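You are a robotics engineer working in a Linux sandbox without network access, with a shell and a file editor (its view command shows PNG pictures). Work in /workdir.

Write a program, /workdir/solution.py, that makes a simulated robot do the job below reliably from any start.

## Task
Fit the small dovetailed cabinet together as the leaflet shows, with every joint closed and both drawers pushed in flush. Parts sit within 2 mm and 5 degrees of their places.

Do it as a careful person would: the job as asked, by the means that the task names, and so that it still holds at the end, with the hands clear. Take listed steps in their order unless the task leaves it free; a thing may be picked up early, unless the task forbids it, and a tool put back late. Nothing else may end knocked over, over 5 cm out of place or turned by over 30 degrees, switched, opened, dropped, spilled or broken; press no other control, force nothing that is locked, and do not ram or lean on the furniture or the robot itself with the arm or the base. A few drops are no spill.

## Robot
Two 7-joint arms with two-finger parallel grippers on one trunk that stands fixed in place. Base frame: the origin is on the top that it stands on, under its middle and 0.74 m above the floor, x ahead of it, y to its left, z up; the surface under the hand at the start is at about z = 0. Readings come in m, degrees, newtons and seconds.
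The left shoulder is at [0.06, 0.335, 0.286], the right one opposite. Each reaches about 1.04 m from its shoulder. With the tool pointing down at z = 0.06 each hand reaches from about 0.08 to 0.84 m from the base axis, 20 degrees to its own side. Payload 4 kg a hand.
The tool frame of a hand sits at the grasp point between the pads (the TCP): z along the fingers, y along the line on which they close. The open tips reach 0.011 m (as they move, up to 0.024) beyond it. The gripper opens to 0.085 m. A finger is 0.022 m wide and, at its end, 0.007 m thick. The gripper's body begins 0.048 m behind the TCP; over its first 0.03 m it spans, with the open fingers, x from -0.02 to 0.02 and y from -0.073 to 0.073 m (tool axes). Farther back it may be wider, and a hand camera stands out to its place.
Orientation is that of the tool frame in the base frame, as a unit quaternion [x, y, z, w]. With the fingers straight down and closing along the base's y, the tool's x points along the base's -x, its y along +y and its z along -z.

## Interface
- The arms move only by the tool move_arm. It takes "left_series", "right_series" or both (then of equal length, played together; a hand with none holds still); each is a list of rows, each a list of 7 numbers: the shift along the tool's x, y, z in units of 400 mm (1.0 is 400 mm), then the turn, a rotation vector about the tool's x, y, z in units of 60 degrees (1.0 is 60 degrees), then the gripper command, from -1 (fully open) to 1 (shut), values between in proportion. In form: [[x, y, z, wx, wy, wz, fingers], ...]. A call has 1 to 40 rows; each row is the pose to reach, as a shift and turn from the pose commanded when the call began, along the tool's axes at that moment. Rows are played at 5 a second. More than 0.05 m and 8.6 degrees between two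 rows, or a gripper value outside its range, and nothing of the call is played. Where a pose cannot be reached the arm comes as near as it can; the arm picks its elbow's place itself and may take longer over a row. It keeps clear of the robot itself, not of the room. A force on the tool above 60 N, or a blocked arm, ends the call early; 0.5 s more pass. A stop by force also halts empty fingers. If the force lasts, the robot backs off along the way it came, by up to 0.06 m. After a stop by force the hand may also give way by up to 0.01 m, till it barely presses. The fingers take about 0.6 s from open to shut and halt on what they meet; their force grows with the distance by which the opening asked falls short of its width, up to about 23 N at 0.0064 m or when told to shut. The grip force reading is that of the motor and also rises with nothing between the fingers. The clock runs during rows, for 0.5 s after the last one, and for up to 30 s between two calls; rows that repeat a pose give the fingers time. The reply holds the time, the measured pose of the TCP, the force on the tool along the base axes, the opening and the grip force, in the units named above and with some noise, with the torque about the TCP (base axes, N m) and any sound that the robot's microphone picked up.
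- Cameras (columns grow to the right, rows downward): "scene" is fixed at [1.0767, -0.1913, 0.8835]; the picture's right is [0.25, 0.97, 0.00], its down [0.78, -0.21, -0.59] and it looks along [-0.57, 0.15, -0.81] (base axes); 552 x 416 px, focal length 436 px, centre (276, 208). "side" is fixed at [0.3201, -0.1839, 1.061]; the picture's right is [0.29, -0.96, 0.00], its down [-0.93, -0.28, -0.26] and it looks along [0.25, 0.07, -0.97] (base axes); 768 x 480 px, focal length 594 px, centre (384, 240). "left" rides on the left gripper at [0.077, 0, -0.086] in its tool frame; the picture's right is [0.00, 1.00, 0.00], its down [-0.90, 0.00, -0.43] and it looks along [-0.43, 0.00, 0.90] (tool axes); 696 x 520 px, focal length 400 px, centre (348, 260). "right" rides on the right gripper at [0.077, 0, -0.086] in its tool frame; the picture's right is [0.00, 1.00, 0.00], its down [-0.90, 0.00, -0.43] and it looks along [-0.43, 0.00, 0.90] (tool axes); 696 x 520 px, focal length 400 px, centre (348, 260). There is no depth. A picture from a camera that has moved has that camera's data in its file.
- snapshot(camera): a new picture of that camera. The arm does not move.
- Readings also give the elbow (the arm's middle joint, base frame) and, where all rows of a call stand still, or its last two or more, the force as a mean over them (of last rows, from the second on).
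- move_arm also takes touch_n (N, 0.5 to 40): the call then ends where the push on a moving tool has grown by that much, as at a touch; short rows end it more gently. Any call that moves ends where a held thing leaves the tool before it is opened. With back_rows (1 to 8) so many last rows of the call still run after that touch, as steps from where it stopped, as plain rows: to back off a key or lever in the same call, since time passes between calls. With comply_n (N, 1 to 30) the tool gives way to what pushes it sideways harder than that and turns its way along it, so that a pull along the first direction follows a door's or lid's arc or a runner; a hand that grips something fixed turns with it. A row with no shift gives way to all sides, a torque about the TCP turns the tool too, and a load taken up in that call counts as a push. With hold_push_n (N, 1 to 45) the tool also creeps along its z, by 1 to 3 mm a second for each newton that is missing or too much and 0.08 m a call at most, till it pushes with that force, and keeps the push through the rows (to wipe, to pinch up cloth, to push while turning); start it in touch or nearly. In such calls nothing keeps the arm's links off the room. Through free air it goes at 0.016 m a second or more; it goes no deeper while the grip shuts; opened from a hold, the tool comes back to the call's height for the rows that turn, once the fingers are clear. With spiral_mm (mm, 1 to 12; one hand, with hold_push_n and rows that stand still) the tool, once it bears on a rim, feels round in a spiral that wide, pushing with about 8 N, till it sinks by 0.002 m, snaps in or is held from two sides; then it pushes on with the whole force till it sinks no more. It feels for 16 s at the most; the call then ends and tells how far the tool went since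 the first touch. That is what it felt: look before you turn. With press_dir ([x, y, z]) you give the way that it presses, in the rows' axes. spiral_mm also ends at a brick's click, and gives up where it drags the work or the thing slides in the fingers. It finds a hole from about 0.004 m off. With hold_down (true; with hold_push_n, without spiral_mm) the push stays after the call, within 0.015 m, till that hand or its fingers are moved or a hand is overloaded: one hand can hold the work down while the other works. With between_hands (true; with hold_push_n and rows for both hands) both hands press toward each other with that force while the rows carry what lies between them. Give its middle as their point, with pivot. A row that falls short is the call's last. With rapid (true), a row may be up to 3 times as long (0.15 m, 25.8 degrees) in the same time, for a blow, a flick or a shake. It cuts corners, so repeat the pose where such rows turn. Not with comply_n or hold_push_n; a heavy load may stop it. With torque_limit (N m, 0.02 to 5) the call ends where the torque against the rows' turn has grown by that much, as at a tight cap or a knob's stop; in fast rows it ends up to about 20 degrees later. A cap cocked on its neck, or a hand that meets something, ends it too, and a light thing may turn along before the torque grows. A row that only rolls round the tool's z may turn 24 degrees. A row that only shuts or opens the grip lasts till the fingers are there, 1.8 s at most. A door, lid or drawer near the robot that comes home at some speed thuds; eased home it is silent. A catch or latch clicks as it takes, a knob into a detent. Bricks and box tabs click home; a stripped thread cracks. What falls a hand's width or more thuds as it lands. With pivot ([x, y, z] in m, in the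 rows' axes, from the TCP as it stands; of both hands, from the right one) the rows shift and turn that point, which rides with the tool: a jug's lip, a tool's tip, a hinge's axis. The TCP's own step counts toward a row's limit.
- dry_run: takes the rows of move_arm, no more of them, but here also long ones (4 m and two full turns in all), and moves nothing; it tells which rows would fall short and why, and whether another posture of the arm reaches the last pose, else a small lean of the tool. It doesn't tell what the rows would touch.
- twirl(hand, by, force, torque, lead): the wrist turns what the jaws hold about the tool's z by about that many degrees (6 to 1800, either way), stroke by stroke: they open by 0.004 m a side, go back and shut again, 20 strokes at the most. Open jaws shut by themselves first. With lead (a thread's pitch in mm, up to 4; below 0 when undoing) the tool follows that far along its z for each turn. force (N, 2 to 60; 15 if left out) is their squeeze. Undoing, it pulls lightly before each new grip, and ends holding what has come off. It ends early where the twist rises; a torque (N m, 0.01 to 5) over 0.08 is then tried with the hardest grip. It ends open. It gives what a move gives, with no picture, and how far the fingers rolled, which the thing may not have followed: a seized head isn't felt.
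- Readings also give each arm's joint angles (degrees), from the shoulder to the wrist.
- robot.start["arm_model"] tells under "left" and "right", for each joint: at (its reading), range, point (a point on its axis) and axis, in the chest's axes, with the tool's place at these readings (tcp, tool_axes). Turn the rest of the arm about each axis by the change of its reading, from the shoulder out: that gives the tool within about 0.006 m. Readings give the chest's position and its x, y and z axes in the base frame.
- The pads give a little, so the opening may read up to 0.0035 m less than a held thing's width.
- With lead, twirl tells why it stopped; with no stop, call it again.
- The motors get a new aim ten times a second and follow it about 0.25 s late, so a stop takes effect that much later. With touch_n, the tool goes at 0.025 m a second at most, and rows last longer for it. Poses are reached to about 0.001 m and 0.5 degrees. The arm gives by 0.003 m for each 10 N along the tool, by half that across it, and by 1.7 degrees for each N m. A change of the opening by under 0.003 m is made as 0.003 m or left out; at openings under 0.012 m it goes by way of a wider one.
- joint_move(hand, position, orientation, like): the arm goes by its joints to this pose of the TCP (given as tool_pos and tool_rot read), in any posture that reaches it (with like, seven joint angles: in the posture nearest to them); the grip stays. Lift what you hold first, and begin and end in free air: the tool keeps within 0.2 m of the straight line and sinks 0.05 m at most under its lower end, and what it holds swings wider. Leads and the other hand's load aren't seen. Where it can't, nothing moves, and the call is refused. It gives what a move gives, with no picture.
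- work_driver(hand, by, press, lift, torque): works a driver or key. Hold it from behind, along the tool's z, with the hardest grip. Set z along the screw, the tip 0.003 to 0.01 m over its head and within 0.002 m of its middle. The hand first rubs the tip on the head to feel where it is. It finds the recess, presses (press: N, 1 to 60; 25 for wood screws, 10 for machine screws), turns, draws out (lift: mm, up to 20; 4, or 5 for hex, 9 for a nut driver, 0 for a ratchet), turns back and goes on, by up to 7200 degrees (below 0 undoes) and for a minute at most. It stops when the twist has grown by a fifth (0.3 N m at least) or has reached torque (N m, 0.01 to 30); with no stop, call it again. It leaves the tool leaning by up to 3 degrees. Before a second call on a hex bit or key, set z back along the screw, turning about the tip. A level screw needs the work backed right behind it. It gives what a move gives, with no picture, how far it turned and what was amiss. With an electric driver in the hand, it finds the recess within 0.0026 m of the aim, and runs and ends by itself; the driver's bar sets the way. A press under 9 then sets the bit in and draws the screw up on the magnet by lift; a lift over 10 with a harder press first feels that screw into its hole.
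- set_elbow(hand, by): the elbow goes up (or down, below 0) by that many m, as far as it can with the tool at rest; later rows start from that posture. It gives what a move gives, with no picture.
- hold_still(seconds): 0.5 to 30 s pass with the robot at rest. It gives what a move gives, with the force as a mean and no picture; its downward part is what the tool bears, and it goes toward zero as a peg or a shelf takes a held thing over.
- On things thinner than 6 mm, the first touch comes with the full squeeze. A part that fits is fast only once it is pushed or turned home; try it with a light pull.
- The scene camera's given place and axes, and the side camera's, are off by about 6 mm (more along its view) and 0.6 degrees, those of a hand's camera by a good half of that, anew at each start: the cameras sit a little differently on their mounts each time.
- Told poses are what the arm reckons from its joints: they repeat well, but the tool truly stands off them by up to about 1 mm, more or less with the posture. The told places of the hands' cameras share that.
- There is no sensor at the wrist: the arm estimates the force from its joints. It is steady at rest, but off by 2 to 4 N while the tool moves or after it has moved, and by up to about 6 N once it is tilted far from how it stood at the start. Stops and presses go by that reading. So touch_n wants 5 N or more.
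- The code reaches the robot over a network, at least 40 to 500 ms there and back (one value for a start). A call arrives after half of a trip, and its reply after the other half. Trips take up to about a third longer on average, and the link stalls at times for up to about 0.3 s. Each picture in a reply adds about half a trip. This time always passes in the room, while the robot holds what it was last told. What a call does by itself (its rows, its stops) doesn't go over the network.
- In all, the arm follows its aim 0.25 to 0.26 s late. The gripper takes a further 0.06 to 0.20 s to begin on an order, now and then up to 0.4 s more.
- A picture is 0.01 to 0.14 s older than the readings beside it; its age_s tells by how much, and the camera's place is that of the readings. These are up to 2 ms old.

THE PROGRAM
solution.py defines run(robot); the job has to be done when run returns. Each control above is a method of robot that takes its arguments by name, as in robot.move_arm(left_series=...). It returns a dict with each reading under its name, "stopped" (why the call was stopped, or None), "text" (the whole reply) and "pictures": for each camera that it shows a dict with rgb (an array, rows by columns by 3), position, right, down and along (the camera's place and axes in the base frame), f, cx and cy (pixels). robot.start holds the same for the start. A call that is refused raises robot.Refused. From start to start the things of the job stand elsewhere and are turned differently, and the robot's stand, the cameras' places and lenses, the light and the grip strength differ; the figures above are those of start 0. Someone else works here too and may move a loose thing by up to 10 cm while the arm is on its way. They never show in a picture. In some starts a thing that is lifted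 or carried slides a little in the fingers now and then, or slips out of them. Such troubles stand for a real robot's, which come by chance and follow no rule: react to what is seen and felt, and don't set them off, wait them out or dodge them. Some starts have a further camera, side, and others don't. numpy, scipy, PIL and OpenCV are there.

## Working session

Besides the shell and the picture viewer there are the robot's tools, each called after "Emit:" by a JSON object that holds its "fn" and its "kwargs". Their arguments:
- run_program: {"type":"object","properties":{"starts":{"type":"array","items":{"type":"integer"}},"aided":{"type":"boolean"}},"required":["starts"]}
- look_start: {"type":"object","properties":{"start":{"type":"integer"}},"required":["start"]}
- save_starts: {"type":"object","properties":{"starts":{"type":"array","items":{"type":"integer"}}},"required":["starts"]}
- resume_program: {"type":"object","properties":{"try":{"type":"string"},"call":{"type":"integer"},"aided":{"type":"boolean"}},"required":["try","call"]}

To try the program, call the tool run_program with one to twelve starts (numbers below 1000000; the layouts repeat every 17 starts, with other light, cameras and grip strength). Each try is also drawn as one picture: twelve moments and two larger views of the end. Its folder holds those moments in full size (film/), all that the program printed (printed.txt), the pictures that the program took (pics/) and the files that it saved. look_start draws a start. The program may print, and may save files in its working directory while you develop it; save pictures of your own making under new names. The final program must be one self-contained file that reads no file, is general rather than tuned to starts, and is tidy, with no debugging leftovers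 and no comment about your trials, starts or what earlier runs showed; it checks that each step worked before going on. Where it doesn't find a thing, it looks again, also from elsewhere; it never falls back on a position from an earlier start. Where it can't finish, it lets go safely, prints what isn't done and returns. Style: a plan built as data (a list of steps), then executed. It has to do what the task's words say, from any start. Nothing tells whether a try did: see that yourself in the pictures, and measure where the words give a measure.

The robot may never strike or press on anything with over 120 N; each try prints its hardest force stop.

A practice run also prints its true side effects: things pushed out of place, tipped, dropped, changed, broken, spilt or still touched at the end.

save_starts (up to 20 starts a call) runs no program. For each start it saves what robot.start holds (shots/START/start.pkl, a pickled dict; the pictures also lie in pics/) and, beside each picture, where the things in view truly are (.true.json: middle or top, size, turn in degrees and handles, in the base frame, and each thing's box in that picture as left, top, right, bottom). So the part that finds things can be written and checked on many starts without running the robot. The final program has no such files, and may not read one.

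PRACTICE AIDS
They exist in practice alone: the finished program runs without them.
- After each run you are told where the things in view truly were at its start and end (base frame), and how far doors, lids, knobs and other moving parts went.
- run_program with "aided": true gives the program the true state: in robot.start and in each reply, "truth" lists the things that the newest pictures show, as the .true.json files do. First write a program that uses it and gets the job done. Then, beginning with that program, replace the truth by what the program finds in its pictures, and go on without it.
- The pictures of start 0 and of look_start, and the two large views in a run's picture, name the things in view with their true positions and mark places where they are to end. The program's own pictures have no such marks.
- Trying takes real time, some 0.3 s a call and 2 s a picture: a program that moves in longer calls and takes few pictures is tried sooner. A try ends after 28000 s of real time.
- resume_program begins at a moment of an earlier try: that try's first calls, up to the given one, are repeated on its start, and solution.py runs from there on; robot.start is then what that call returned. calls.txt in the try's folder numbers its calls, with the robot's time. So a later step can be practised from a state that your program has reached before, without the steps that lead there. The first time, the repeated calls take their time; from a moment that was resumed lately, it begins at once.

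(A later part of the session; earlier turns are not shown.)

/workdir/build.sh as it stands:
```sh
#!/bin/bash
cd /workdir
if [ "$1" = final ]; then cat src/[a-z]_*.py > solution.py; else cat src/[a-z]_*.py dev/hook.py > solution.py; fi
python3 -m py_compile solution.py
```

```bash
cd /workdir && ./build.sh final && cp -r src dev/src_034 && cp solution.py dev/final_034.py && wc -l solution.py && echo '--- suspicious words' && grep -nEi 'open\(|pickle|import os|import sys|truth|debug|hook|TODO|imwrite|imread|np\.save|np\.load|\btrial|earlier run|start [0-9]' solution.py; echo '--- prints'; grep -n 'print(' solution.py; echo '--- comments'; grep -nE '^\s*#|  # ' solution.py; echo '--- lint'; python3 -m pyflakes solution.py 2>&1 | head; python3 -m pycodestyle --max-line-length=130 solution.py 2>&1 | head; echo '--- blank line runs'; awk 'NF==0{n++; next} {if(n>2) print NR": "n" blanks"; if(($0 ~ /^(def|class) /) && n!=2 && prev !~ /^@/) print NR": "n" blanks before "$0; n=0; prev=$0}' solution.py; md5sum solution.py
```

```text
2277 solution.py
--- suspicious words
--- prints
2220:            print(f'Trouble: {trouble}.')
2275:        print(f'Not done: {"; ".join(step.name for step in PLAN[index:])}.')
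2277:        print('The cabinet is together.')
--- comments
33:# ---------------------------------------------------------------------------------- poses
88:# --------------------------------------------------------------------------------- shapes
372:# --------------------------------------------------------------------------------- vision
376:# Upward faces against the table: mean and spread of log(red / green), log(blue / green) and log(green).
386:# How far those of a pale face may be off where it is too bright for the camera's red.
802:# ----------------------------------------------------------------------------------- arms
1205:# ------------------------------------------------------------------------------ the table
1501:# --------------------------------------------------------------------------------- grasps
1669:# ---------------------------------------------------------------------------- the cabinet
1696:# Steps aside for a part that catches: in the plane of the pads, where its place is least sure, and across it.
1702:# How far a drawer may stand out, how much deeper it looks from the front than it is, and how far the cabinet may creep.
1876:# -------------------------------------------------------------------------------- the job
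--- lint
python3.13: No module named pyflakes
python3.13: No module named pycodestyle
--- blank line runs
1878: 1 blanks before class Job:
b6b9617a074abef42767f36b9b13c006  solution.py
```

Emit:
{"fn": "run_program", "kwargs": {"starts": [187,188,189,190,191,192,193,194,195,196,197,198], "aided": false}}

```text
start 187: the program ran to its end; ended at 732 s after 371 calls; force stops 0; side effects: none; picture: runs/034_start187/film.png
truly, at the start (base frame, m): cabinet top middle [0.632, 0.143, 0.005], turned 161.0 degrees; cabinet side middle [0.245, -0.035, 0.036], turned 180.0 degrees; small drawer middle [0.639, -0.089, 0.02], turned 141.0 degrees; cabinet side middle [0.355, -0.035, 0.036], turned 0.0 degrees; small drawer middle [0.809, -0.163, 0.02], turned 99.0 degrees; divider middle [0.3, -0.035, 0.029], turned 0.0 degrees; back panel middle [0.3, 0.117, 0.028], turned 0.0 degrees; cabinet handle middle [0.198, 0.071, 0.015], turned -100.0 degrees; cabinet bottom middle [0.53, 0.045, 0.014], turned 0.0 degrees; leaflet middle [0.58, 0.358, 0.133], turned 3.0 degrees
truly, at the end (base frame, m): cabinet top middle [0.53, 0.045, 0.064], turned 0.0 degrees; cabinet side middle [0.464, 0.045, 0.039], turned -180.0 degrees; small drawer middle [0.562, 0.033, 0.039], turned 0.0 degrees; cabinet side middle [0.595, 0.045, 0.039], turned 0.0 degrees; small drawer middle [0.497, 0.032, 0.039], turned 0.0 degrees; divider middle [0.53, 0.039, 0.039], turned 0.0 degrees; back panel middle [0.529, 0.066, 0.039], turned 0.0 degrees; cabinet handle middle [0.53, 0.045, 0.077], turned 0.0 degrees
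Trouble: the top slipped out of the left hand.
The cabinet is together.

start 188: the program ran to its end; ended at 593 s after 320 calls; force stops 0; side effects: none; picture: runs/034_start188/film.png
truly, at the start (base frame, m): cabinet top middle [0.015, -0.149, 0.005], turned -123.0 degrees; cabinet side middle [0.115, 0.255, 0.036], turned 90.0 degrees; small drawer middle [0.384, -0.295, 0.02], turned 138.0 degrees; cabinet side middle [0.115, 0.145, 0.036], turned -90.0 degrees; small drawer middle [0.186, -0.167, 0.02], turned 70.0 degrees; divider middle [0.115, 0.2, 0.029], turned -90.0 degrees; back panel middle [0.267, 0.2, 0.028], turned -90.0 degrees; cabinet handle middle [0.222, 0.09, 0.015], turned -165.0 degrees; leaflet middle [0.499, 0.002, 0.133], turned -97.0 degrees; cabinet bottom middle [0.195, -0.03, 0.014], turned -90.0 degrees
truly, at the end (base frame, m): cabinet top middle [0.195, -0.03, 0.064], turned -91.0 degrees; cabinet side middle [0.196, 0.035, 0.039], turned 89.0 degrees; small drawer middle [0.183, 0.003, 0.039], turned -91.0 degrees; cabinet side middle [0.194, -0.095, 0.039], turned -91.0 degrees; small drawer middle [0.182, -0.062, 0.039], turned -91.0 degrees; divider middle [0.19, -0.03, 0.039], turned -90.0 degrees; back panel middle [0.217, -0.03, 0.039], turned -91.0 degrees; cabinet handle middle [0.195, -0.03, 0.077], turned 89.0 degrees
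The cabinet is together.

start 189: the program ran to its end; ended at 615 s after 312 calls; force stops 0; side effects: none; picture: runs/034_start189/film.png
truly, at the start (base frame, m): cabinet top middle [0.387, -0.19, 0.005], turned 30.0 degrees; cabinet side middle [0.215, 0.255, 0.036], turned 90.0 degrees; small drawer middle [0.171, -0.126, 0.02], turned -110.0 degrees; cabinet side middle [0.215, 0.145, 0.036], turned -90.0 degrees; small drawer middle [0.457, -0.307, 0.02], turned -17.0 degrees; divider middle [0.215, 0.2, 0.029], turned -90.0 degrees; back panel middle [0.367, 0.2, 0.028], turned -90.0 degrees; cabinet handle middle [0.276, 0.333, 0.015], turned -65.0 degrees; leaflet middle [0.607, -0.152, 0.133], turned -90.0 degrees; cabinet bottom middle [0.295, -0.03, 0.014], turned -90.0 degrees
truly, at the end (base frame, m): cabinet top middle [0.295, -0.029, 0.064], turned -90.0 degrees; cabinet side middle [0.294, 0.035, 0.039], turned 90.0 degrees; small drawer middle [0.283, 0.003, 0.039], turned -90.0 degrees; cabinet side middle [0.296, -0.095, 0.039], turned -89.0 degrees; small drawer middle [0.283, -0.062, 0.039], turned -89.0 degrees; divider middle [0.289, -0.03, 0.039], turned -89.0 degrees; back panel middle [0.317, -0.029, 0.039], turned -89.0 degrees; cabinet handle middle [0.295, -0.029, 0.077], turned -90.0 degrees
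The cabinet is together.

start 190: the program ran to its end; ended at 719 s after 365 calls; force stops 0; side effects: none; picture: runs/034_start190/film.png
truly, at the start (base frame, m): cabinet top middle [0.074, -0.19, 0.005], turned 118.0 degrees; cabinet side middle [0.215, 0.255, 0.036], turned 90.0 degrees; small drawer middle [0.17, 0.007, 0.02], turned -40.0 degrees; cabinet side middle [0.215, 0.145, 0.036], turned -90.0 degrees; small drawer middle [0.389, 0.055, 0.02], turned -146.0 degrees; divider middle [0.215, 0.2, 0.029], turned -90.0 degrees; back panel middle [0.367, 0.2, 0.028], turned -90.0 degrees; cabinet handle middle [0.151, 0.171, 0.015], turned -68.0 degrees; leaflet middle [0.612, 0.007, 0.133], turned -85.0 degrees; cabinet bottom middle [0.295, -0.03, 0.014], turned -90.0 degrees
truly, at the end (base frame, m): cabinet top middle [0.294, -0.03, 0.064], turned -90.0 degrees; cabinet side middle [0.294, 0.035, 0.039], turned 90.0 degrees; small drawer middle [0.283, 0.002, 0.039], turned -90.0 degrees; cabinet side middle [0.295, -0.095, 0.039], turned -90.0 degrees; small drawer middle [0.283, -0.062, 0.039], turned -90.0 degrees; divider middle [0.289, -0.03, 0.039], turned -90.0 degrees; back panel middle [0.316, -0.03, 0.039], turned -90.0 degrees; cabinet handle middle [0.294, -0.031, 0.077], turned -90.0 degrees
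Trouble: the top is not where it was seen.
The cabinet is together.

start 191: the program ran to its end; ended at 593 s after 347 calls; force stops 0; side effects: none; picture: runs/034_start191/film.png
truly, at the start (base frame, m): cabinet top middle [0.158, -0.051, 0.005], turned -112.0 degrees; cabinet side middle [0.215, 0.305, 0.036], turned 90.0 degrees; small drawer middle [0.431, 0.109, 0.02], turned 135.0 degrees; cabinet side middle [0.215, 0.195, 0.036], turned -90.0 degrees; small drawer middle [0.378, -0.168, 0.02], turned 71.0 degrees; divider middle [0.215, 0.25, 0.029], turned -90.0 degrees; back panel middle [0.367, 0.25, 0.028], turned -90.0 degrees; cabinet handle middle [0.221, 0.381, 0.015], turned 81.0 degrees; leaflet middle [0.623, -0.098, 0.133], turned -90.0 degrees; cabinet bottom middle [0.295, 0.02, 0.014], turned -90.0 degrees
truly, at the end (base frame, m): cabinet top middle [0.295, 0.021, 0.064], turned -90.0 degrees; cabinet side middle [0.295, 0.086, 0.039], turned 90.0 degrees; small drawer middle [0.283, -0.012, 0.039], turned -90.0 degrees; cabinet side middle [0.295, -0.045, 0.039], turned -90.0 degrees; small drawer middle [0.283, 0.052, 0.039], turned -90.0 degrees; divider middle [0.289, 0.02, 0.039], turned -90.0 degrees; back panel middle [0.317, 0.021, 0.039], turned -90.0 degrees; cabinet handle middle [0.295, 0.021, 0.077], turned 90.0 degrees
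Trouble: the top is not where it was seen.
The cabinet is together.

start 192: the program ran to its end; ended at 714 s after 328 calls; force stops 0; side effects: none; picture: runs/034_start192/film.png
truly, at the start (base frame, m): cabinet top middle [0.293, -0.15, 0.005], turned 42.0 degrees; cabinet side middle [0.165, 0.305, 0.036], turned 90.0 degrees; small drawer middle [0.166, -0.302, 0.02], turned 163.0 degrees; cabinet side middle [0.165, 0.195, 0.036], turned -90.0 degrees; small drawer middle [0.135, -0.113, 0.02], turned -159.0 degrees; divider middle [0.165, 0.25, 0.029], turned -90.0 degrees; back panel middle [0.317, 0.25, 0.028], turned -90.0 degrees; cabinet handle middle [0.137, -0.019, 0.015], turned -44.0 degrees; leaflet middle [0.582, 0.021, 0.133], turned -90.0 degrees; cabinet bottom middle [0.245, 0.02, 0.014], turned -90.0 degrees
truly, at the end (base frame, m): cabinet top middle [0.245, 0.02, 0.064], turned -90.0 degrees; cabinet side middle [0.246, 0.085, 0.039], turned 90.0 degrees; small drawer middle [0.233, 0.052, 0.039], turned -90.0 degrees; cabinet side middle [0.245, -0.045, 0.039], turned -90.0 degrees; small drawer middle [0.234, -0.012, 0.039], turned -90.0 degrees; divider middle [0.24, 0.02, 0.039], turned -90.0 degrees; back panel middle [0.267, 0.02, 0.039], turned -90.0 degrees; cabinet handle middle [0.245, 0.02, 0.077], turned -91.0 degrees
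The cabinet is together.

start 193: the program ran to its end; ended at 568 s after 302 calls; force stops 0; side effects: none; picture: runs/034_start193/film.png
truly, at the start (base frame, m): cabinet top middle [0.352, -0.079, 0.005], turned -160.0 degrees; cabinet side middle [0.215, 0.355, 0.036], turned 90.0 degrees; small drawer middle [0.085, -0.183, 0.02], turned -138.0 degrees; cabinet side middle [0.215, 0.245, 0.036], turned -90.0 degrees; small drawer middle [0.201, -0.214, 0.02], turned -178.0 degrees; divider middle [0.215, 0.3, 0.029], turned -90.0 degrees; back panel middle [0.367, 0.3, 0.028], turned -90.0 degrees; cabinet handle middle [0.177, 0.019, 0.015], turned -22.0 degrees; leaflet middle [0.581, 0.094, 0.133], turned -88.0 degrees; cabinet bottom middle [0.295, 0.07, 0.014], turned -90.0 degrees
truly, at the end (base frame, m): cabinet top middle [0.295, 0.07, 0.064], turned -90.0 degrees; cabinet side middle [0.295, 0.135, 0.039], turned 89.0 degrees; small drawer middle [0.283, 0.038, 0.039], turned -90.0 degrees; cabinet side middle [0.294, 0.005, 0.039], turned -90.0 degrees; small drawer middle [0.283, 0.102, 0.039], turned -90.0 degrees; divider middle [0.289, 0.07, 0.039], turned -90.0 degrees; back panel middle [0.316, 0.07, 0.039], turned -90.0 degrees; cabinet handle middle [0.294, 0.07, 0.077], turned -90.0 degrees
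The cabinet is together.

start 194: the program ran to its end; ended at 698 s after 391 calls; force stops 0; side effects: none; picture: runs/034_start194/film.png
truly, at the start (base frame, m): cabinet top middle [0.206, -0.044, 0.005], turned -151.0 degrees; cabinet side middle [0.755, 0.035, 0.036], turned 0.0 degrees; small drawer middle [0.29, -0.16, 0.02], turned -71.0 degrees; cabinet side middle [0.645, 0.035, 0.036], turned -180.0 degrees; small drawer middle [0.223, 0.136, 0.02], turned -152.0 degrees; divider middle [0.7, 0.035, 0.029], turned -180.0 degrees; back panel middle [0.7, -0.117, 0.028], turned -180.0 degrees; cabinet handle middle [0.631, 0.107, 0.015], turned 171.0 degrees; leaflet middle [0.59, -0.329, 0.133], turned -179.0 degrees; cabinet bottom middle [0.47, -0.045, 0.014], turned -180.0 degrees
truly, at the end (base frame, m): cabinet top middle [0.47, -0.045, 0.064], turned -179.0 degrees; cabinet side middle [0.536, -0.044, 0.039], turned 1.0 degrees; small drawer middle [0.502, -0.033, 0.039], turned -179.0 degrees; cabinet side middle [0.405, -0.046, 0.039], turned -179.0 degrees; small drawer middle [0.438, -0.034, 0.039], turned -179.0 degrees; divider middle [0.47, -0.04, 0.039], turned -179.0 degrees; back panel middle [0.471, -0.067, 0.039], turned -179.0 degrees; cabinet handle middle [0.47, -0.045, 0.077], turned -179.0 degrees
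Trouble: the back panel slipped out of the right hand.
Trouble: the back panel slipped out of the right hand.
The cabinet is together.

start 195: the program ran to its end; ended at 781 s after 368 calls; force stops 0; side effects: none; picture: runs/034_start195/film.png
truly, at the start (base frame, m): cabinet top middle [0.936, -0.066, 0.005], turned -99.0 degrees; cabinet side middle [0.295, -0.085, 0.036], turned 180.0 degrees; small drawer middle [0.551, 0.087, 0.02], turned 11.0 degrees; cabinet side middle [0.405, -0.085, 0.036], turned 0.0 degrees; small drawer middle [0.718, 0.022, 0.02], turned 77.0 degrees; divider middle [0.35, -0.085, 0.029], turned 0.0 degrees; back panel middle [0.35, 0.067, 0.028], turned 0.0 degrees; cabinet handle middle [0.451, -0.097, 0.015], turned -70.0 degrees; cabinet bottom middle [0.58, -0.005, 0.014], turned 0.0 degrees; leaflet middle [0.691, 0.285, 0.133], turned -12.0 degrees
truly, at the end (base frame, m): cabinet top middle [0.581, -0.005, 0.064], turned 0.0 degrees; cabinet side middle [0.516, -0.005, 0.039], turned -180.0 degrees; small drawer middle [0.612, -0.017, 0.039], turned 0.0 degrees; cabinet side middle [0.646, -0.005, 0.039], turned 0.0 degrees; small drawer middle [0.549, -0.017, 0.039], turned 0.0 degrees; divider middle [0.581, -0.01, 0.039], turned 0.0 degrees; back panel middle [0.581, 0.017, 0.039], turned 0.0 degrees; cabinet handle middle [0.58, -0.005, 0.077], turned 0.0 degrees
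The cabinet is together.

start 196: the program ran to its end; ended at 580 s after 298 calls; force stops 0; side effects: none; picture: runs/034_start196/film.png
truly, at the start (base frame, m): cabinet top middle [0.236, -0.146, 0.005], turned -162.0 degrees; cabinet side middle [0.265, 0.355, 0.036], turned 90.0 degrees; small drawer middle [0.197, -0.012, 0.02], turned -25.0 degrees; cabinet side middle [0.265, 0.245, 0.036], turned -90.0 degrees; small drawer middle [0.461, 0.019, 0.02], turned 80.0 degrees; divider middle [0.265, 0.3, 0.029], turned -90.0 degrees; back panel middle [0.417, 0.3, 0.028], turned -90.0 degrees; cabinet handle middle [0.47, 0.166, 0.015], turned -173.0 degrees; leaflet middle [0.658, 0.045, 0.133], turned -93.0 degrees; cabinet bottom middle [0.345, 0.07, 0.014], turned -90.0 degrees
truly, at the end (base frame, m): cabinet top middle [0.344, 0.071, 0.064], turned -90.0 degrees; cabinet side middle [0.344, 0.136, 0.039], turned 90.0 degrees; small drawer middle [0.333, 0.103, 0.039], turned -90.0 degrees; cabinet side middle [0.345, 0.006, 0.039], turned -90.0 degrees; small drawer middle [0.332, 0.039, 0.039], turned -90.0 degrees; divider middle [0.339, 0.071, 0.039], turned -90.0 degrees; back panel middle [0.366, 0.071, 0.039], turned -90.0 degrees; cabinet handle middle [0.344, 0.071, 0.077], turned 90.0 degrees
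The cabinet is together.

start 197: the program ran to its end; ended at 1073 s after 593 calls; force stops 0; side effects: none; picture: runs/034_start197/film.png
truly, at the start (base frame, m): cabinet top middle [0.392, -0.115, 0.005], turned 85.0 degrees; cabinet side middle [0.215, 0.255, 0.036], turned 90.0 degrees; small drawer middle [0.305, -0.245, 0.02], turned 146.0 degrees; cabinet side middle [0.215, 0.145, 0.036], turned -90.0 degrees; small drawer middle [0.183, -0.261, 0.02], turned 114.0 degrees; divider middle [0.215, 0.2, 0.029], turned -90.0 degrees; back panel middle [0.367, 0.2, 0.028], turned -90.0 degrees; cabinet handle middle [0.163, -0.091, 0.015], turned 151.0 degrees; leaflet middle [0.601, -0.054, 0.133], turned -91.0 degrees; cabinet bottom middle [0.295, -0.03, 0.014], turned -90.0 degrees
truly, at the end (base frame, m): cabinet top middle [0.294, -0.03, 0.064], turned -90.0 degrees; cabinet side middle [0.294, 0.035, 0.039], turned 90.0 degrees; small drawer middle [0.283, -0.062, 0.039], turned -90.0 degrees; cabinet side middle [0.294, -0.096, 0.039], turned -90.0 degrees; small drawer middle [0.282, 0.002, 0.039], turned -90.0 degrees; divider middle [0.287, -0.03, 0.039], turned -90.0 degrees; back panel middle [0.316, -0.031, 0.039], turned -90.0 degrees; cabinet handle middle [0.294, -0.03, 0.077], turned 90.0 degrees
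Trouble: the top slipped out of the right hand.
Trouble: the top does not go in.
Trouble: the drawer is not where it was seen.
The cabinet is together.

start 198: the program ran to its end; ended at 842 s after 360 calls; force stops 0; side effects: none; picture: runs/034_start198/film.png
truly, at the start (base frame, m): cabinet top middle [0.343, -0.21, 0.005], turned -169.0 degrees; cabinet side middle [0.215, 0.355, 0.036], turned 90.0 degrees; small drawer middle [0.123, 0.008, 0.02], turned -26.0 degrees; cabinet side middle [0.215, 0.245, 0.036], turned -90.0 degrees; small drawer middle [0.192, -0.099, 0.02], turned -54.0 degrees; divider middle [0.215, 0.3, 0.029], turned -90.0 degrees; back panel middle [0.367, 0.3, 0.028], turned -90.0 degrees; cabinet handle middle [0.427, 0.115, 0.015], turned -56.0 degrees; leaflet middle [0.63, 0.16, 0.133], turned -89.0 degrees; cabinet bottom middle [0.295, 0.07, 0.014], turned -90.0 degrees
truly, at the end (base frame, m): cabinet top middle [0.294, 0.07, 0.064], turned -90.0 degrees; cabinet side middle [0.294, 0.135, 0.039], turned 90.0 degrees; small drawer middle [0.119, 0.011, 0.02], turned -20.0 degrees; cabinet side middle [0.295, 0.005, 0.039], turned -90.0 degrees; small drawer middle [0.176, 0.056, 0.029], turned -64.0 degrees; divider middle [0.289, 0.07, 0.039], turned -90.0 degrees; back panel middle [0.316, 0.07, 0.039], turned -90.0 degrees; cabinet handle middle [0.294, 0.07, 0.077], turned -89.0 degrees
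Trouble: the drawer slipped out of the left hand.
Trouble: the drawer is not to be seen.
Trouble: the fingers have no room at the drawer.
Trouble: no hand can take the drawer to its place.
Trouble: no hand can take the drawer to its place.
Trouble: the fingers did not close on the drawer.
Trouble: no hand can take the drawer to its place.
Trouble: no hand can take the drawer to its place.
Trouble: no hand can take the drawer to its place.
Not done: set the right drawer in; push the right drawer flush; set the left drawer in; push the left drawer flush; look the cabinet over; square the cabinet in the jig; take the hands away.
```

View /workdir/runs/034_start198/film.png

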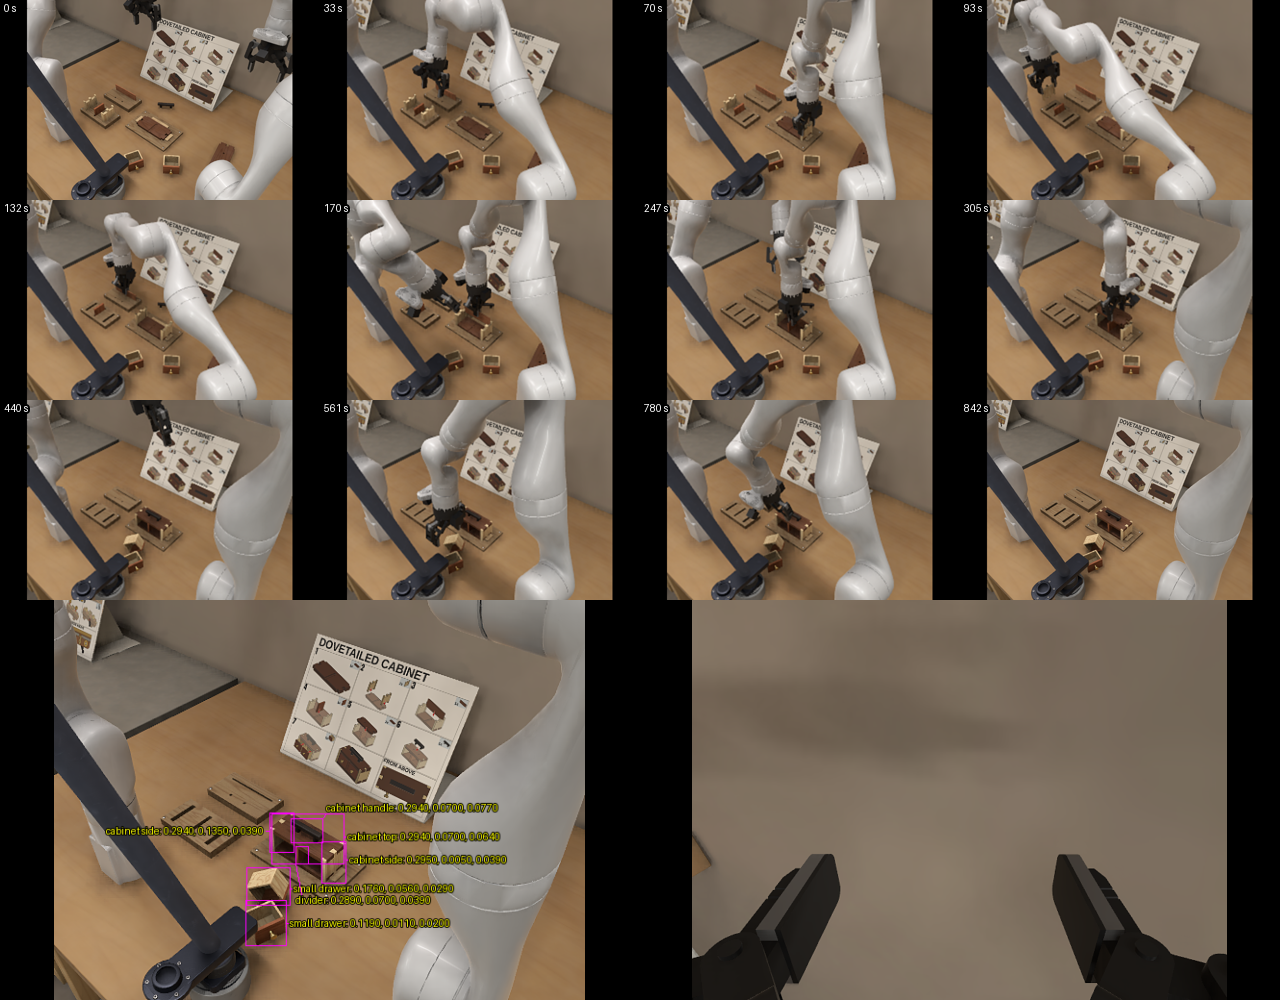

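```bash
cd /workdir && ls runs/034_start198 runs/034_start198/film && ls runs/034_start198/pics | wc -l && tail -130 runs/034_start198/calls.txt | cut -c1-170; cat dev/v1.py
```

```text
runs/034_start198:
calls.txt
film
film.png
pics
printed.txt
solution.py

runs/034_start198/film:
00_0s.png
01_33s.png
02_70s.png
03_93s.png
04_132s.png
05_170s.png
06_247s.png
07_305s.png
08_440s.png
09_561s.png
10_780s.png
11_842s.png
210
231 449.2 s move_arm
232 449.4 s snapshot
233 453.0 s joint_move
234 454.1 s move_arm
235 454.3 s snapshot
236 458.0 s joint_move
237 459.1 s move_arm
238 459.3 s snapshot
239 464.3 s joint_move
240 468.4 s joint_move
241 469.5 s move_arm
242 469.7 s snapshot
243 474.7 s joint_move
244 478.6 s joint_move
245 482.4 s joint_move
246 486.3 s joint_move
247 487.4 s move_arm
248 487.6 s snapshot
249 491.6 s joint_move
250 494.5 s joint_move
251 495.6 s move_arm
252 495.8 s snapshot
253 499.2 s move_arm
254 502.9 s joint_move
255 504.0 s move_arm
256 504.3 s snapshot
257 505.7 s move_arm
258 509.3 s joint_move
259 512.8 s joint_move
260 514.0 s move_arm
261 514.2 s snapshot
262 532.6 s move_arm
263 535.1 s joint_move
264 536.3 s move_arm
265 536.4 s snapshot
266 552.3 s move_arm
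267 557.2 s joint_move
268 557.4 s snapshot
269 559.1 s move_arm
270 560.8 s joint_move
271 561.9 s move_arm
272 562.0 s snapshot
273 563.5 s move_arm
274 564.5 s joint_move
275 565.6 s move_arm
276 565.8 s snapshot
277 567.1 s move_arm
278 571.4 s joint_move
279 572.5 s move_arm
280 572.7 s snapshot
281 603.9 s move_arm
282 606.5 s joint_move
283 607.7 s move_arm
284 607.9 s snapshot
285 609.2 s move_arm
286 610.2 s joint_move
287 611.3 s move_arm
288 611.5 s snapshot
289 612.9 s move_arm
290 615.4 s joint_move
291 616.5 s move_arm
292 616.7 s snapshot
293 647.9 s move_arm
294 650.4 s joint_move
295 651.5 s move_arm
296 651.8 s snapshot
297 653.1 s move_arm
298 654.3 s move_arm
299 654.5 s snapshot
300 655.9 s move_arm
301 658.4 s joint_move
302 659.5 s move_arm
303 659.7 s snapshot
304 675.8 s move_arm
305 677.7 s joint_move
306 678.0 s snapshot
307 680.4 s move_arm
308 683.1 s move_arm
309 683.3 s snapshot
310 685.2 s move_arm
311 686.6 s move_arm
312 688.5 s move_arm
313 690.6 s move_arm
314 692.4 s move_arm
315 693.8 s joint_move
316 695.1 s joint_move
317 696.2 s move_arm
318 696.5 s snapshot
319 697.9 s move_arm
320 699.0 s move_arm
321 699.2 s snapshot
322 700.6 s move_arm
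323 703.3 s joint_move
324 704.4 s move_arm
325 704.6 s snapshot
326 735.8 s move_arm
327 738.5 s joint_move
328 739.6 s move_arm
329 739.8 s snapshot
330 741.2 s move_arm
331 742.2 s joint_move
332 743.4 s move_arm
333 743.6 s snapshot
334 745.1 s move_arm
335 747.6 s joint_move
336 748.7 s move_arm
337 748.9 s snapshot
338 780.1 s move_arm
339 782.6 s joint_move
340 783.8 s move_arm
341 784.0 s snapshot
342 785.5 s move_arm
343 786.7 s move_arm
344 786.9 s snapshot
345 788.3 s move_arm
346 790.8 s joint_move
347 791.9 s move_arm
348 792.1 s snapshot
349 823.4 s move_arm
350 825.9 s joint_move
351 827.0 s move_arm
352 827.2 s snapshot
353 828.7 s move_arm
354 829.8 s move_arm
355 830.0 s snapshot
356 831.4 s move_arm
357 833.9 s joint_move
358 835.0 s move_arm
359 835.2 s snapshot
360 841.9 s joint_move
exec(open('/workdir/dev/off.py').read())
R=Run(sys.argv[1]); idx=[int(a) for a in sys.argv[2].split(',')]; sc=float(sys.argv[3]) if len(sys.argv)>3 else 1; cols=int(sys.argv[4]) if len(sys.argv)>4 else 2
box=[int(a) for a in sys.argv[5].split(',')] if len(sys.argv)>5 else (0,0,696,520)
ims=[]
for i in idx:
    v,th=R.view(i); im=draw(v,th,sc); im=im[int(box[1]*sc):int(box[3]*sc),int(box[0]*sc):int(box[2]*sc)].copy(); cv2.putText(im,str(i),(5,20),0,.7,(0,255,255),2); ims.append(im)
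cv2.imwrite('/workdir/pics/v.png',grid(ims,cols))
```

```bash
cd /workdir && ls runs/034_start198/pics | grep png | tail -50 | tr '\n' ' '; cat dev/off.py; cat dev/hook.py
```

```text
203_left.png 205_left.png 211_left.png 215_left.png 219_left.png 224_left.png 225_left.png 228_left.png 232_left.png 234_left.png 239_left.png 244_left.png 247_left.png 257_left.png 262_left.png 266_left.png 269_left.png 272_left.png 275_left.png 278_left.png 283_left.png 289_left.png 294_right.png 298_right.png 303_right.png 308_right.png 311_right.png 316_right.png 320_right.png 324_right.png 329_right.png 333_right.png 337_right.png 342_right.png 345_right.png 349_right.png 352_right.png 356_right.png 365_right.png 368_right.png 372_right.png 377_right.png 381_right.png 385_right.png 390_right.png 393_right.png 397_right.png 402_right.png 405_right.png 409_right.png import sys,glob,pickle,time,os
for f in sorted(glob.glob('/workdir/src/[a-z]_*.py')): exec(compile(open(f).read(),f,'exec'))
np.set_printoptions(suppress=True,precision=2,linewidth=220)
def mkview(d,rgb,lens):
    T=d['told']; v=View(dict(right=T[:3,0],down=T[:3,1],along=T[:3,2],position=T[:3,3]/1000,f=d['focal'],cx=d['middle'][0]+.5,cy=d['middle'][1]+.5,rgb=rgb),(T@inv(CAMERA))[:3,3],lens); v.range=np.where(d['free'],np.inf,0).astype(np.float32)
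    if 'range' in d: v.range=np.where(d['free'],np.inf,4.*np.frombuffer(__import__('zlib').decompress(d['range']),np.uint8).reshape(v.range.shape))
    return v
def survey(path):
    out,th=pickle.load(open(path,'rb')); L={'left':Lens(),'right':Lens()}
    return [mkview(d,rgb,L[n]) for n,d,rgb in out],[Thing(k,p) for k,p in th],L
def draw(v,things,scale=1,allthings=None):
    im=cv2.resize((v.rgb[:,:,::-1]*255*np.where(v.free,1,.6)[...,None]).astype(np.uint8),None,fx=scale,fy=scale,interpolation=cv2.INTER_CUBIC)
    for t in things:
        if t.pose is None: continue
        i=v.edges_in_sight(t,allthings or [x for x in things if x.pose is not None])
        for u in v.outline(t,i)[1][::(2 if scale<2 else 1)]: cv2.circle(im,tuple(np.round(((u+.5)*scale-.5)*16).astype(int).tolist()),8,(0,255,0),-1,cv2.LINE_8,4)
    return im
def grid(ims,cols):
    h=max(i.shape[0] for i in ims); w=max(i.shape[1] for i in ims); ims=[cv2.copyMakeBorder(i,0,h-i.shape[0],0,w-i.shape[1],0) for i in ims]
    ims+=[ims[0]*0]*(-len(ims)%cols); return np.vstack([np.hstack(ims[i:i+cols]) for i in range(0,len(ims),cols)])
class Run:
        s.path=path if path.startswith('/') else glob.glob('/workdir/runs/'+path)[0]; s.d=pickle.load(open(s.path+'/views.pkl','rb'))
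        s.files=[f for f in sorted(glob.glob(s.path+'/pics/*.png'),key=lambda f:int(os.path.basename(f).split('_')[0])) if not os.path.basename(f).startswith('000_')]
        import json
        s.pos=[1000*np.array(json.load(open(f[:-3]+'json'))['position']) for f in s.files]
    def mount(s,arm):
        f=s.path+'/mount_'+arm+'.npy'
        if not os.path.exists(f):
            L=Lens(); import json
            j=json.load(open(s.path+'/pics/000_%s.json'%arm)); j['rgb']=cv2.imread(s.path+'/pics/000_%s.png'%arm)[:,:,::-1]; L.learn(View(j,L))
            for i in [i for i,d in enumerate(s.d) if d['arm']==arm][:3]:
                d=dict(s.d[i],free=np.ones((520,696),bool)); d.pop('range',0); L.learn(mkview(d,cv2.imread(s.file(i))[:,:,::-1],L))
            np.save(f,L.mount)
        return np.load(f)
    def file(s,i):
        d=s.d[i]; c=[k for k,f in enumerate(s.files) if f.endswith(d['arm']+'.png')]
        own=[k for k in range(len(s.d)) if s.d[k]['arm']==d['arm']]
        if len(c)==len(own): return s.files[c[own.index(i)]]
        return s.files[min(c,key=lambda k:norm(s.pos[k]-d['told'][:3,3]))]
    def view(s,i,when='after'):
        i%=len(s.d)
        d=dict(s.d[i]); rgb=cv2.imread(s.file(i))[:,:,::-1]; L=Lens(); L.mount,L.table_colour=s.mount(d['arm']) if 'bleed' in d else d['mount'],d['table']
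        d['free']=np.unpackbits(d['free'])[:rgb.shape[0]*rgb.shape[1]].reshape(rgb.shape[:2])
        return mkview(d,rgb,L),[Thing(t[0],t[1].copy()) for t in d[when]]
def crop(v,im,point,size,scale):
    u=(v.project(np.array([point],float))[0][0]*scale).astype(int); w,h=size
    x=int(np.clip(u[0]-w//2,0,im.shape[1]-w)); y=int(np.clip(u[1]-h//2,0,im.shape[0]-h)); return im[y:y+h,x:x+w]


# ======================= development hooks (not part of the final program)
import os, time, pickle, sys, traceback, builtins
np.set_printoptions(suppress=True, precision=2, linewidth=250)
DEV = dict(n=0, cell=None, views=[], log=open('log.txt', 'w'), said=[], truth=None, cpu=time.process_time())
def print(*a):
    builtins.print(*a, file=DEV['log'], flush=True)
    if a and isinstance(a[0], str) and a[0][:1].isalpha() and not a[0][:3].isupper():
        DEV['said'].append(' '.join(map(str, a))[:110])
        if sys.exc_info()[0] and not isinstance(sys.exc_info()[1], Trouble): builtins.print(traceback.format_exc(), file=DEV['log'], flush=True)
def _wrap(owner, name, after=None, before=None):
    f = getattr(owner, name)
    def g(*a, **k):
        if before: before(*a, **k)
        r = f(*a, **k)
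        if after: after(r, *a, **k)
        return r
    g.__name__ = name
    setattr(owner, name, g)
    for i, step in enumerate(PLAN):
        if step.action is f: PLAN[i] = step._replace(action=g)
def _cpu():
    d = time.process_time() - DEV['cpu']; DEV['cpu'] += d
    return 'CPU %.0f' % d if d > 4 else ''
_armcall = Arm.call
def _call(s, control, **a):
    _flush(s.cell); cpu = _cpu(); rd0 = s.cell.reading
    if DEV['n'] > 1100: raise RuntimeError('too many calls')
    try: return _armcall(s, control, **a)
    finally:
        rd = s.cell.reading; r = rd['stopped'] if rd is not rd0 else 'REFUSED'; DEV['n'] += rd is not rd0
        opts = {k: v for k, v in a.items() if k not in ('left_series', 'right_series', 'hand', 'position', 'orientation', 'like')}
        extra = [l for l in rd['text'].split('\n') if not l.startswith(('left', 'right', 'chest', 'clock', 'stopped', 'truth'))]
        print('  #%d' % DEV['n'], s.name[0], control[:5], opts or '', s.pose[:3, 3].round(1), ('q %s dq %.0f' % (s.posture.round(), abs(s.posture - a['like']).max())) if 'like' in a else 'F %s' % s.read('force'), 'w %.1f' % s.width, 't %.0f' % rd['clock'], ('STOP ' + r[:110]) if r else '', ('EXTRA ' + str(extra)[:200]) if extra and rd is not rd0 else '', cpu)
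Arm.call = _call
def _look(v, s):
    DEV['n'] += 1; DEV['cell'] = s.cell; v.n = DEV['n']; DEV['last'] = v; v.arm = s.name
    v.before = [(t.kind, t.pose.copy(), t is s.held) for t in s.cell.things]
    print('  #%d' % DEV['n'], s.name[0], 'look', len(DEV['views']), _cpu())
def _flush(cell):
    if (v := DEV.get('last')) is not None:
        DEV['last'] = None
        DEV['views'].append(dict(n=v.n, arm=v.arm, told=v.told, focal=v.focal, middle=v.middle, free=np.packbits(v.free), range=__import__('zlib').compress((v.range / 4).clip(0, 255).astype(np.uint8).tobytes(), 1), mount=v.lens.mount, table=v.lens.table_colour, before=v.before, after=[(t.kind, t.pose.copy(), t.home) for t in cell.things], truth=DEV['truth']))
        if len(DEV['views']) % 10 == 0: pickle.dump(DEV['views'], open('views.pkl', 'wb'))
_wrap(Arm, 'look', _look, lambda s: _flush(s.cell))
_wrap(Lens, 'learn', lambda r, l, v: len(l.sightings) < 5 and print('LENS', len(l.sightings), twist(l.mount)))
_wrap(Cell, 'find_parts', lambda r, c: print('FOUND', [(t.kind, t.centre.round().tolist(), round(twist(t.pose)[5])) for t in c.things if not t.fixture]))
def _pk(j, p, *a):
    T = p.part.pose @ inv(p.grasp.grip)
    print('PICK', p.part.kind, p.arm.name, 'cost %.0f w %.0f open %.0f lean %.0f' % (p.cost, p.grasp.width, p.opening, np.degrees(np.arccos(min(1, -T[2, 2])))), 'grip', p.grasp.grip[:3, 3].round(), 'at', p.part.centre.round(), '' if a else 'DETOUR')
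_wrap(Job, 'pick', None, _pk)
_wrap(Job, 'hand_over', None, lambda *a: print('HANDOVER'))
_wrap(Job, 'draw', None, lambda j, s: print('RAKE', s.arm.name, s.way[1][:3, 3], s.way[-1][:3, 3]))
_wrap(Job, 'put_down', None, lambda j, a, s: print('PUTDOWN', a.name, twist(s)))
_wrap(Job, 'attempt', None, lambda j, a, *g: print('=====', a.__name__, g[:1] if g and isinstance(g[0], str) else ''))
_wrap(Place, 'lag', lambda r, *a: print('     lag %.1f' % r))
_hunt = hunt
def hunt(views, thing, *a, **k):
    was = thing.pose; g = _hunt(views, thing, *a, **k); h = views[0].hand
    if k.get('count') not in (2, 3): print('     hunt %.2f' % g, twist(inv(h) @ thing.pose @ inv(was) @ h)[[0, 2, 4]])
    return g
def _obs(v, j, arm, watched):
    b = j.cell.of_kind('bottom')[0].pose; p = arm.held; v = DEV['last']
    rel = inv(b) @ p.pose
    if rel[2, 2] < 0: rel = rel @ pose(ry=180)
    if DEV['truth']:
        tr = DEV['truth']; tr = tr['things'] if isinstance(tr, dict) else tr
        bs = [t for t in tr if t['name'] == 'cabinet bottom']; ps = sorted((t for t in tr if p.kind in t['name']), key=lambda t: norm(1000 * np.array(t['centre']) - p.centre))
        if bs and ps: print('     TRUE    rel', carry(inv(pose(*1000 * np.array(bs[0]['centre']), rz=bs[0]['yaw'])), 1000 * np.array([ps[0]['centre']]))[0], 'tilt', ps[0].get('tilt'), 'yaw %.1f' % ((ps[0]['yaw'] - bs[0]['yaw'] + 90) % 180 - 90))
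    print('     observe rel', twist(rel), 'grip', twist(arm.grip)[:3], 'jig', twist(j.cell.jig.pose), 'grade %.2f %.2f' % (edge_grade([v], [p], j.cell.things), edge_grade([v], j.cell.cluster(j.cell.jig), j.cell.things)), 'W' if watched else '')
_wrap(Job, 'observe', _obs)
_wrap(Cell, 'measure', lambda r, c, views, t, **k: print('     measure', t.kind, twist(t.pose), 'grade %.2f' % edge_grade(views, [t], c.things), r))
_wrap(Cell, 'retrieve', lambda r, c, p, v: print('REFOUND', r, p.kind, twist(p.pose), p.rest is None))
_wrap(Cell, 'orient', lambda r, c, p: print('ORIENT', p.kind, twist(p.pose), p.oriented))
_wrap(Place, 'sits', lambda r, p, views, **k: p.part and print('SEATED', r, p.kind, twist(inv(p.seat()) @ p.part.pose), np.round(edge_evidence(views, [p.part], p.cell.things), 1)))
_wrap(Job, 'inspect', lambda r, j: print('INSPECT creep %.1f' % j.cell.creep))
_wrap(Job, 'witness', lambda r, *a: print('WITNESS', r))
try: DEV['start'] = int(os.getcwd().split('start')[-1].split('_')[0])
except Exception: DEV['start'] = 0
DEV['drops'] = [['side2', 'top1'], ['back panel1', 'handle1'], ['divider1', 'drawer1'], ['side1', 'drawer2']][DEV['start'] // 1000 % 4] if 500000 <= DEV['start'] < 600000 else []
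DEV['seen'] = Counter()
def _inject(j, arm, place):
    DEV['seen'][place.kind] += 1
    if place.kind + str(DEV['seen'][place.kind]) in DEV['drops']:
        rnd = np.random.default_rng(DEV['start'] + sum(DEV['seen'].values()))
        way = place.passage(arm.held, arm.grip, arm.width, margin=-0.5)
        off = np.r_[rnd.uniform(-35, 35, 2), rnd.uniform(25, 50)]
        arm.go([frame(off) @ way[0], way[0]])
        print('INJECT', place.kind, off)
        arm.fingers(arm.width + 15); arm.fingers(0)
_wrap(Job, 'insert', None, _inject)
_run = run
def run(robot):
    t0 = time.time(); snap = robot.snapshot; print('CWD', os.getcwd())
    def snapshot(**k):
        r = snap(**k); DEV['truth'] = r.get('truth')
        return r
    try: robot.snapshot = snapshot
    except Exception: pass
    try: _run(robot)
    except Exception: print(traceback.format_exc()); DEV['said'][-1] = 'CRASH ' + traceback.format_exc()[-200:]
    _flush(DEV['cell'])
    pickle.dump(DEV['views'], open('views.pkl', 'wb'))
    builtins.print('real %.0f cpu %.0f' % (time.time() - t0, time.process_time()), DEV['said'][-6:])
```

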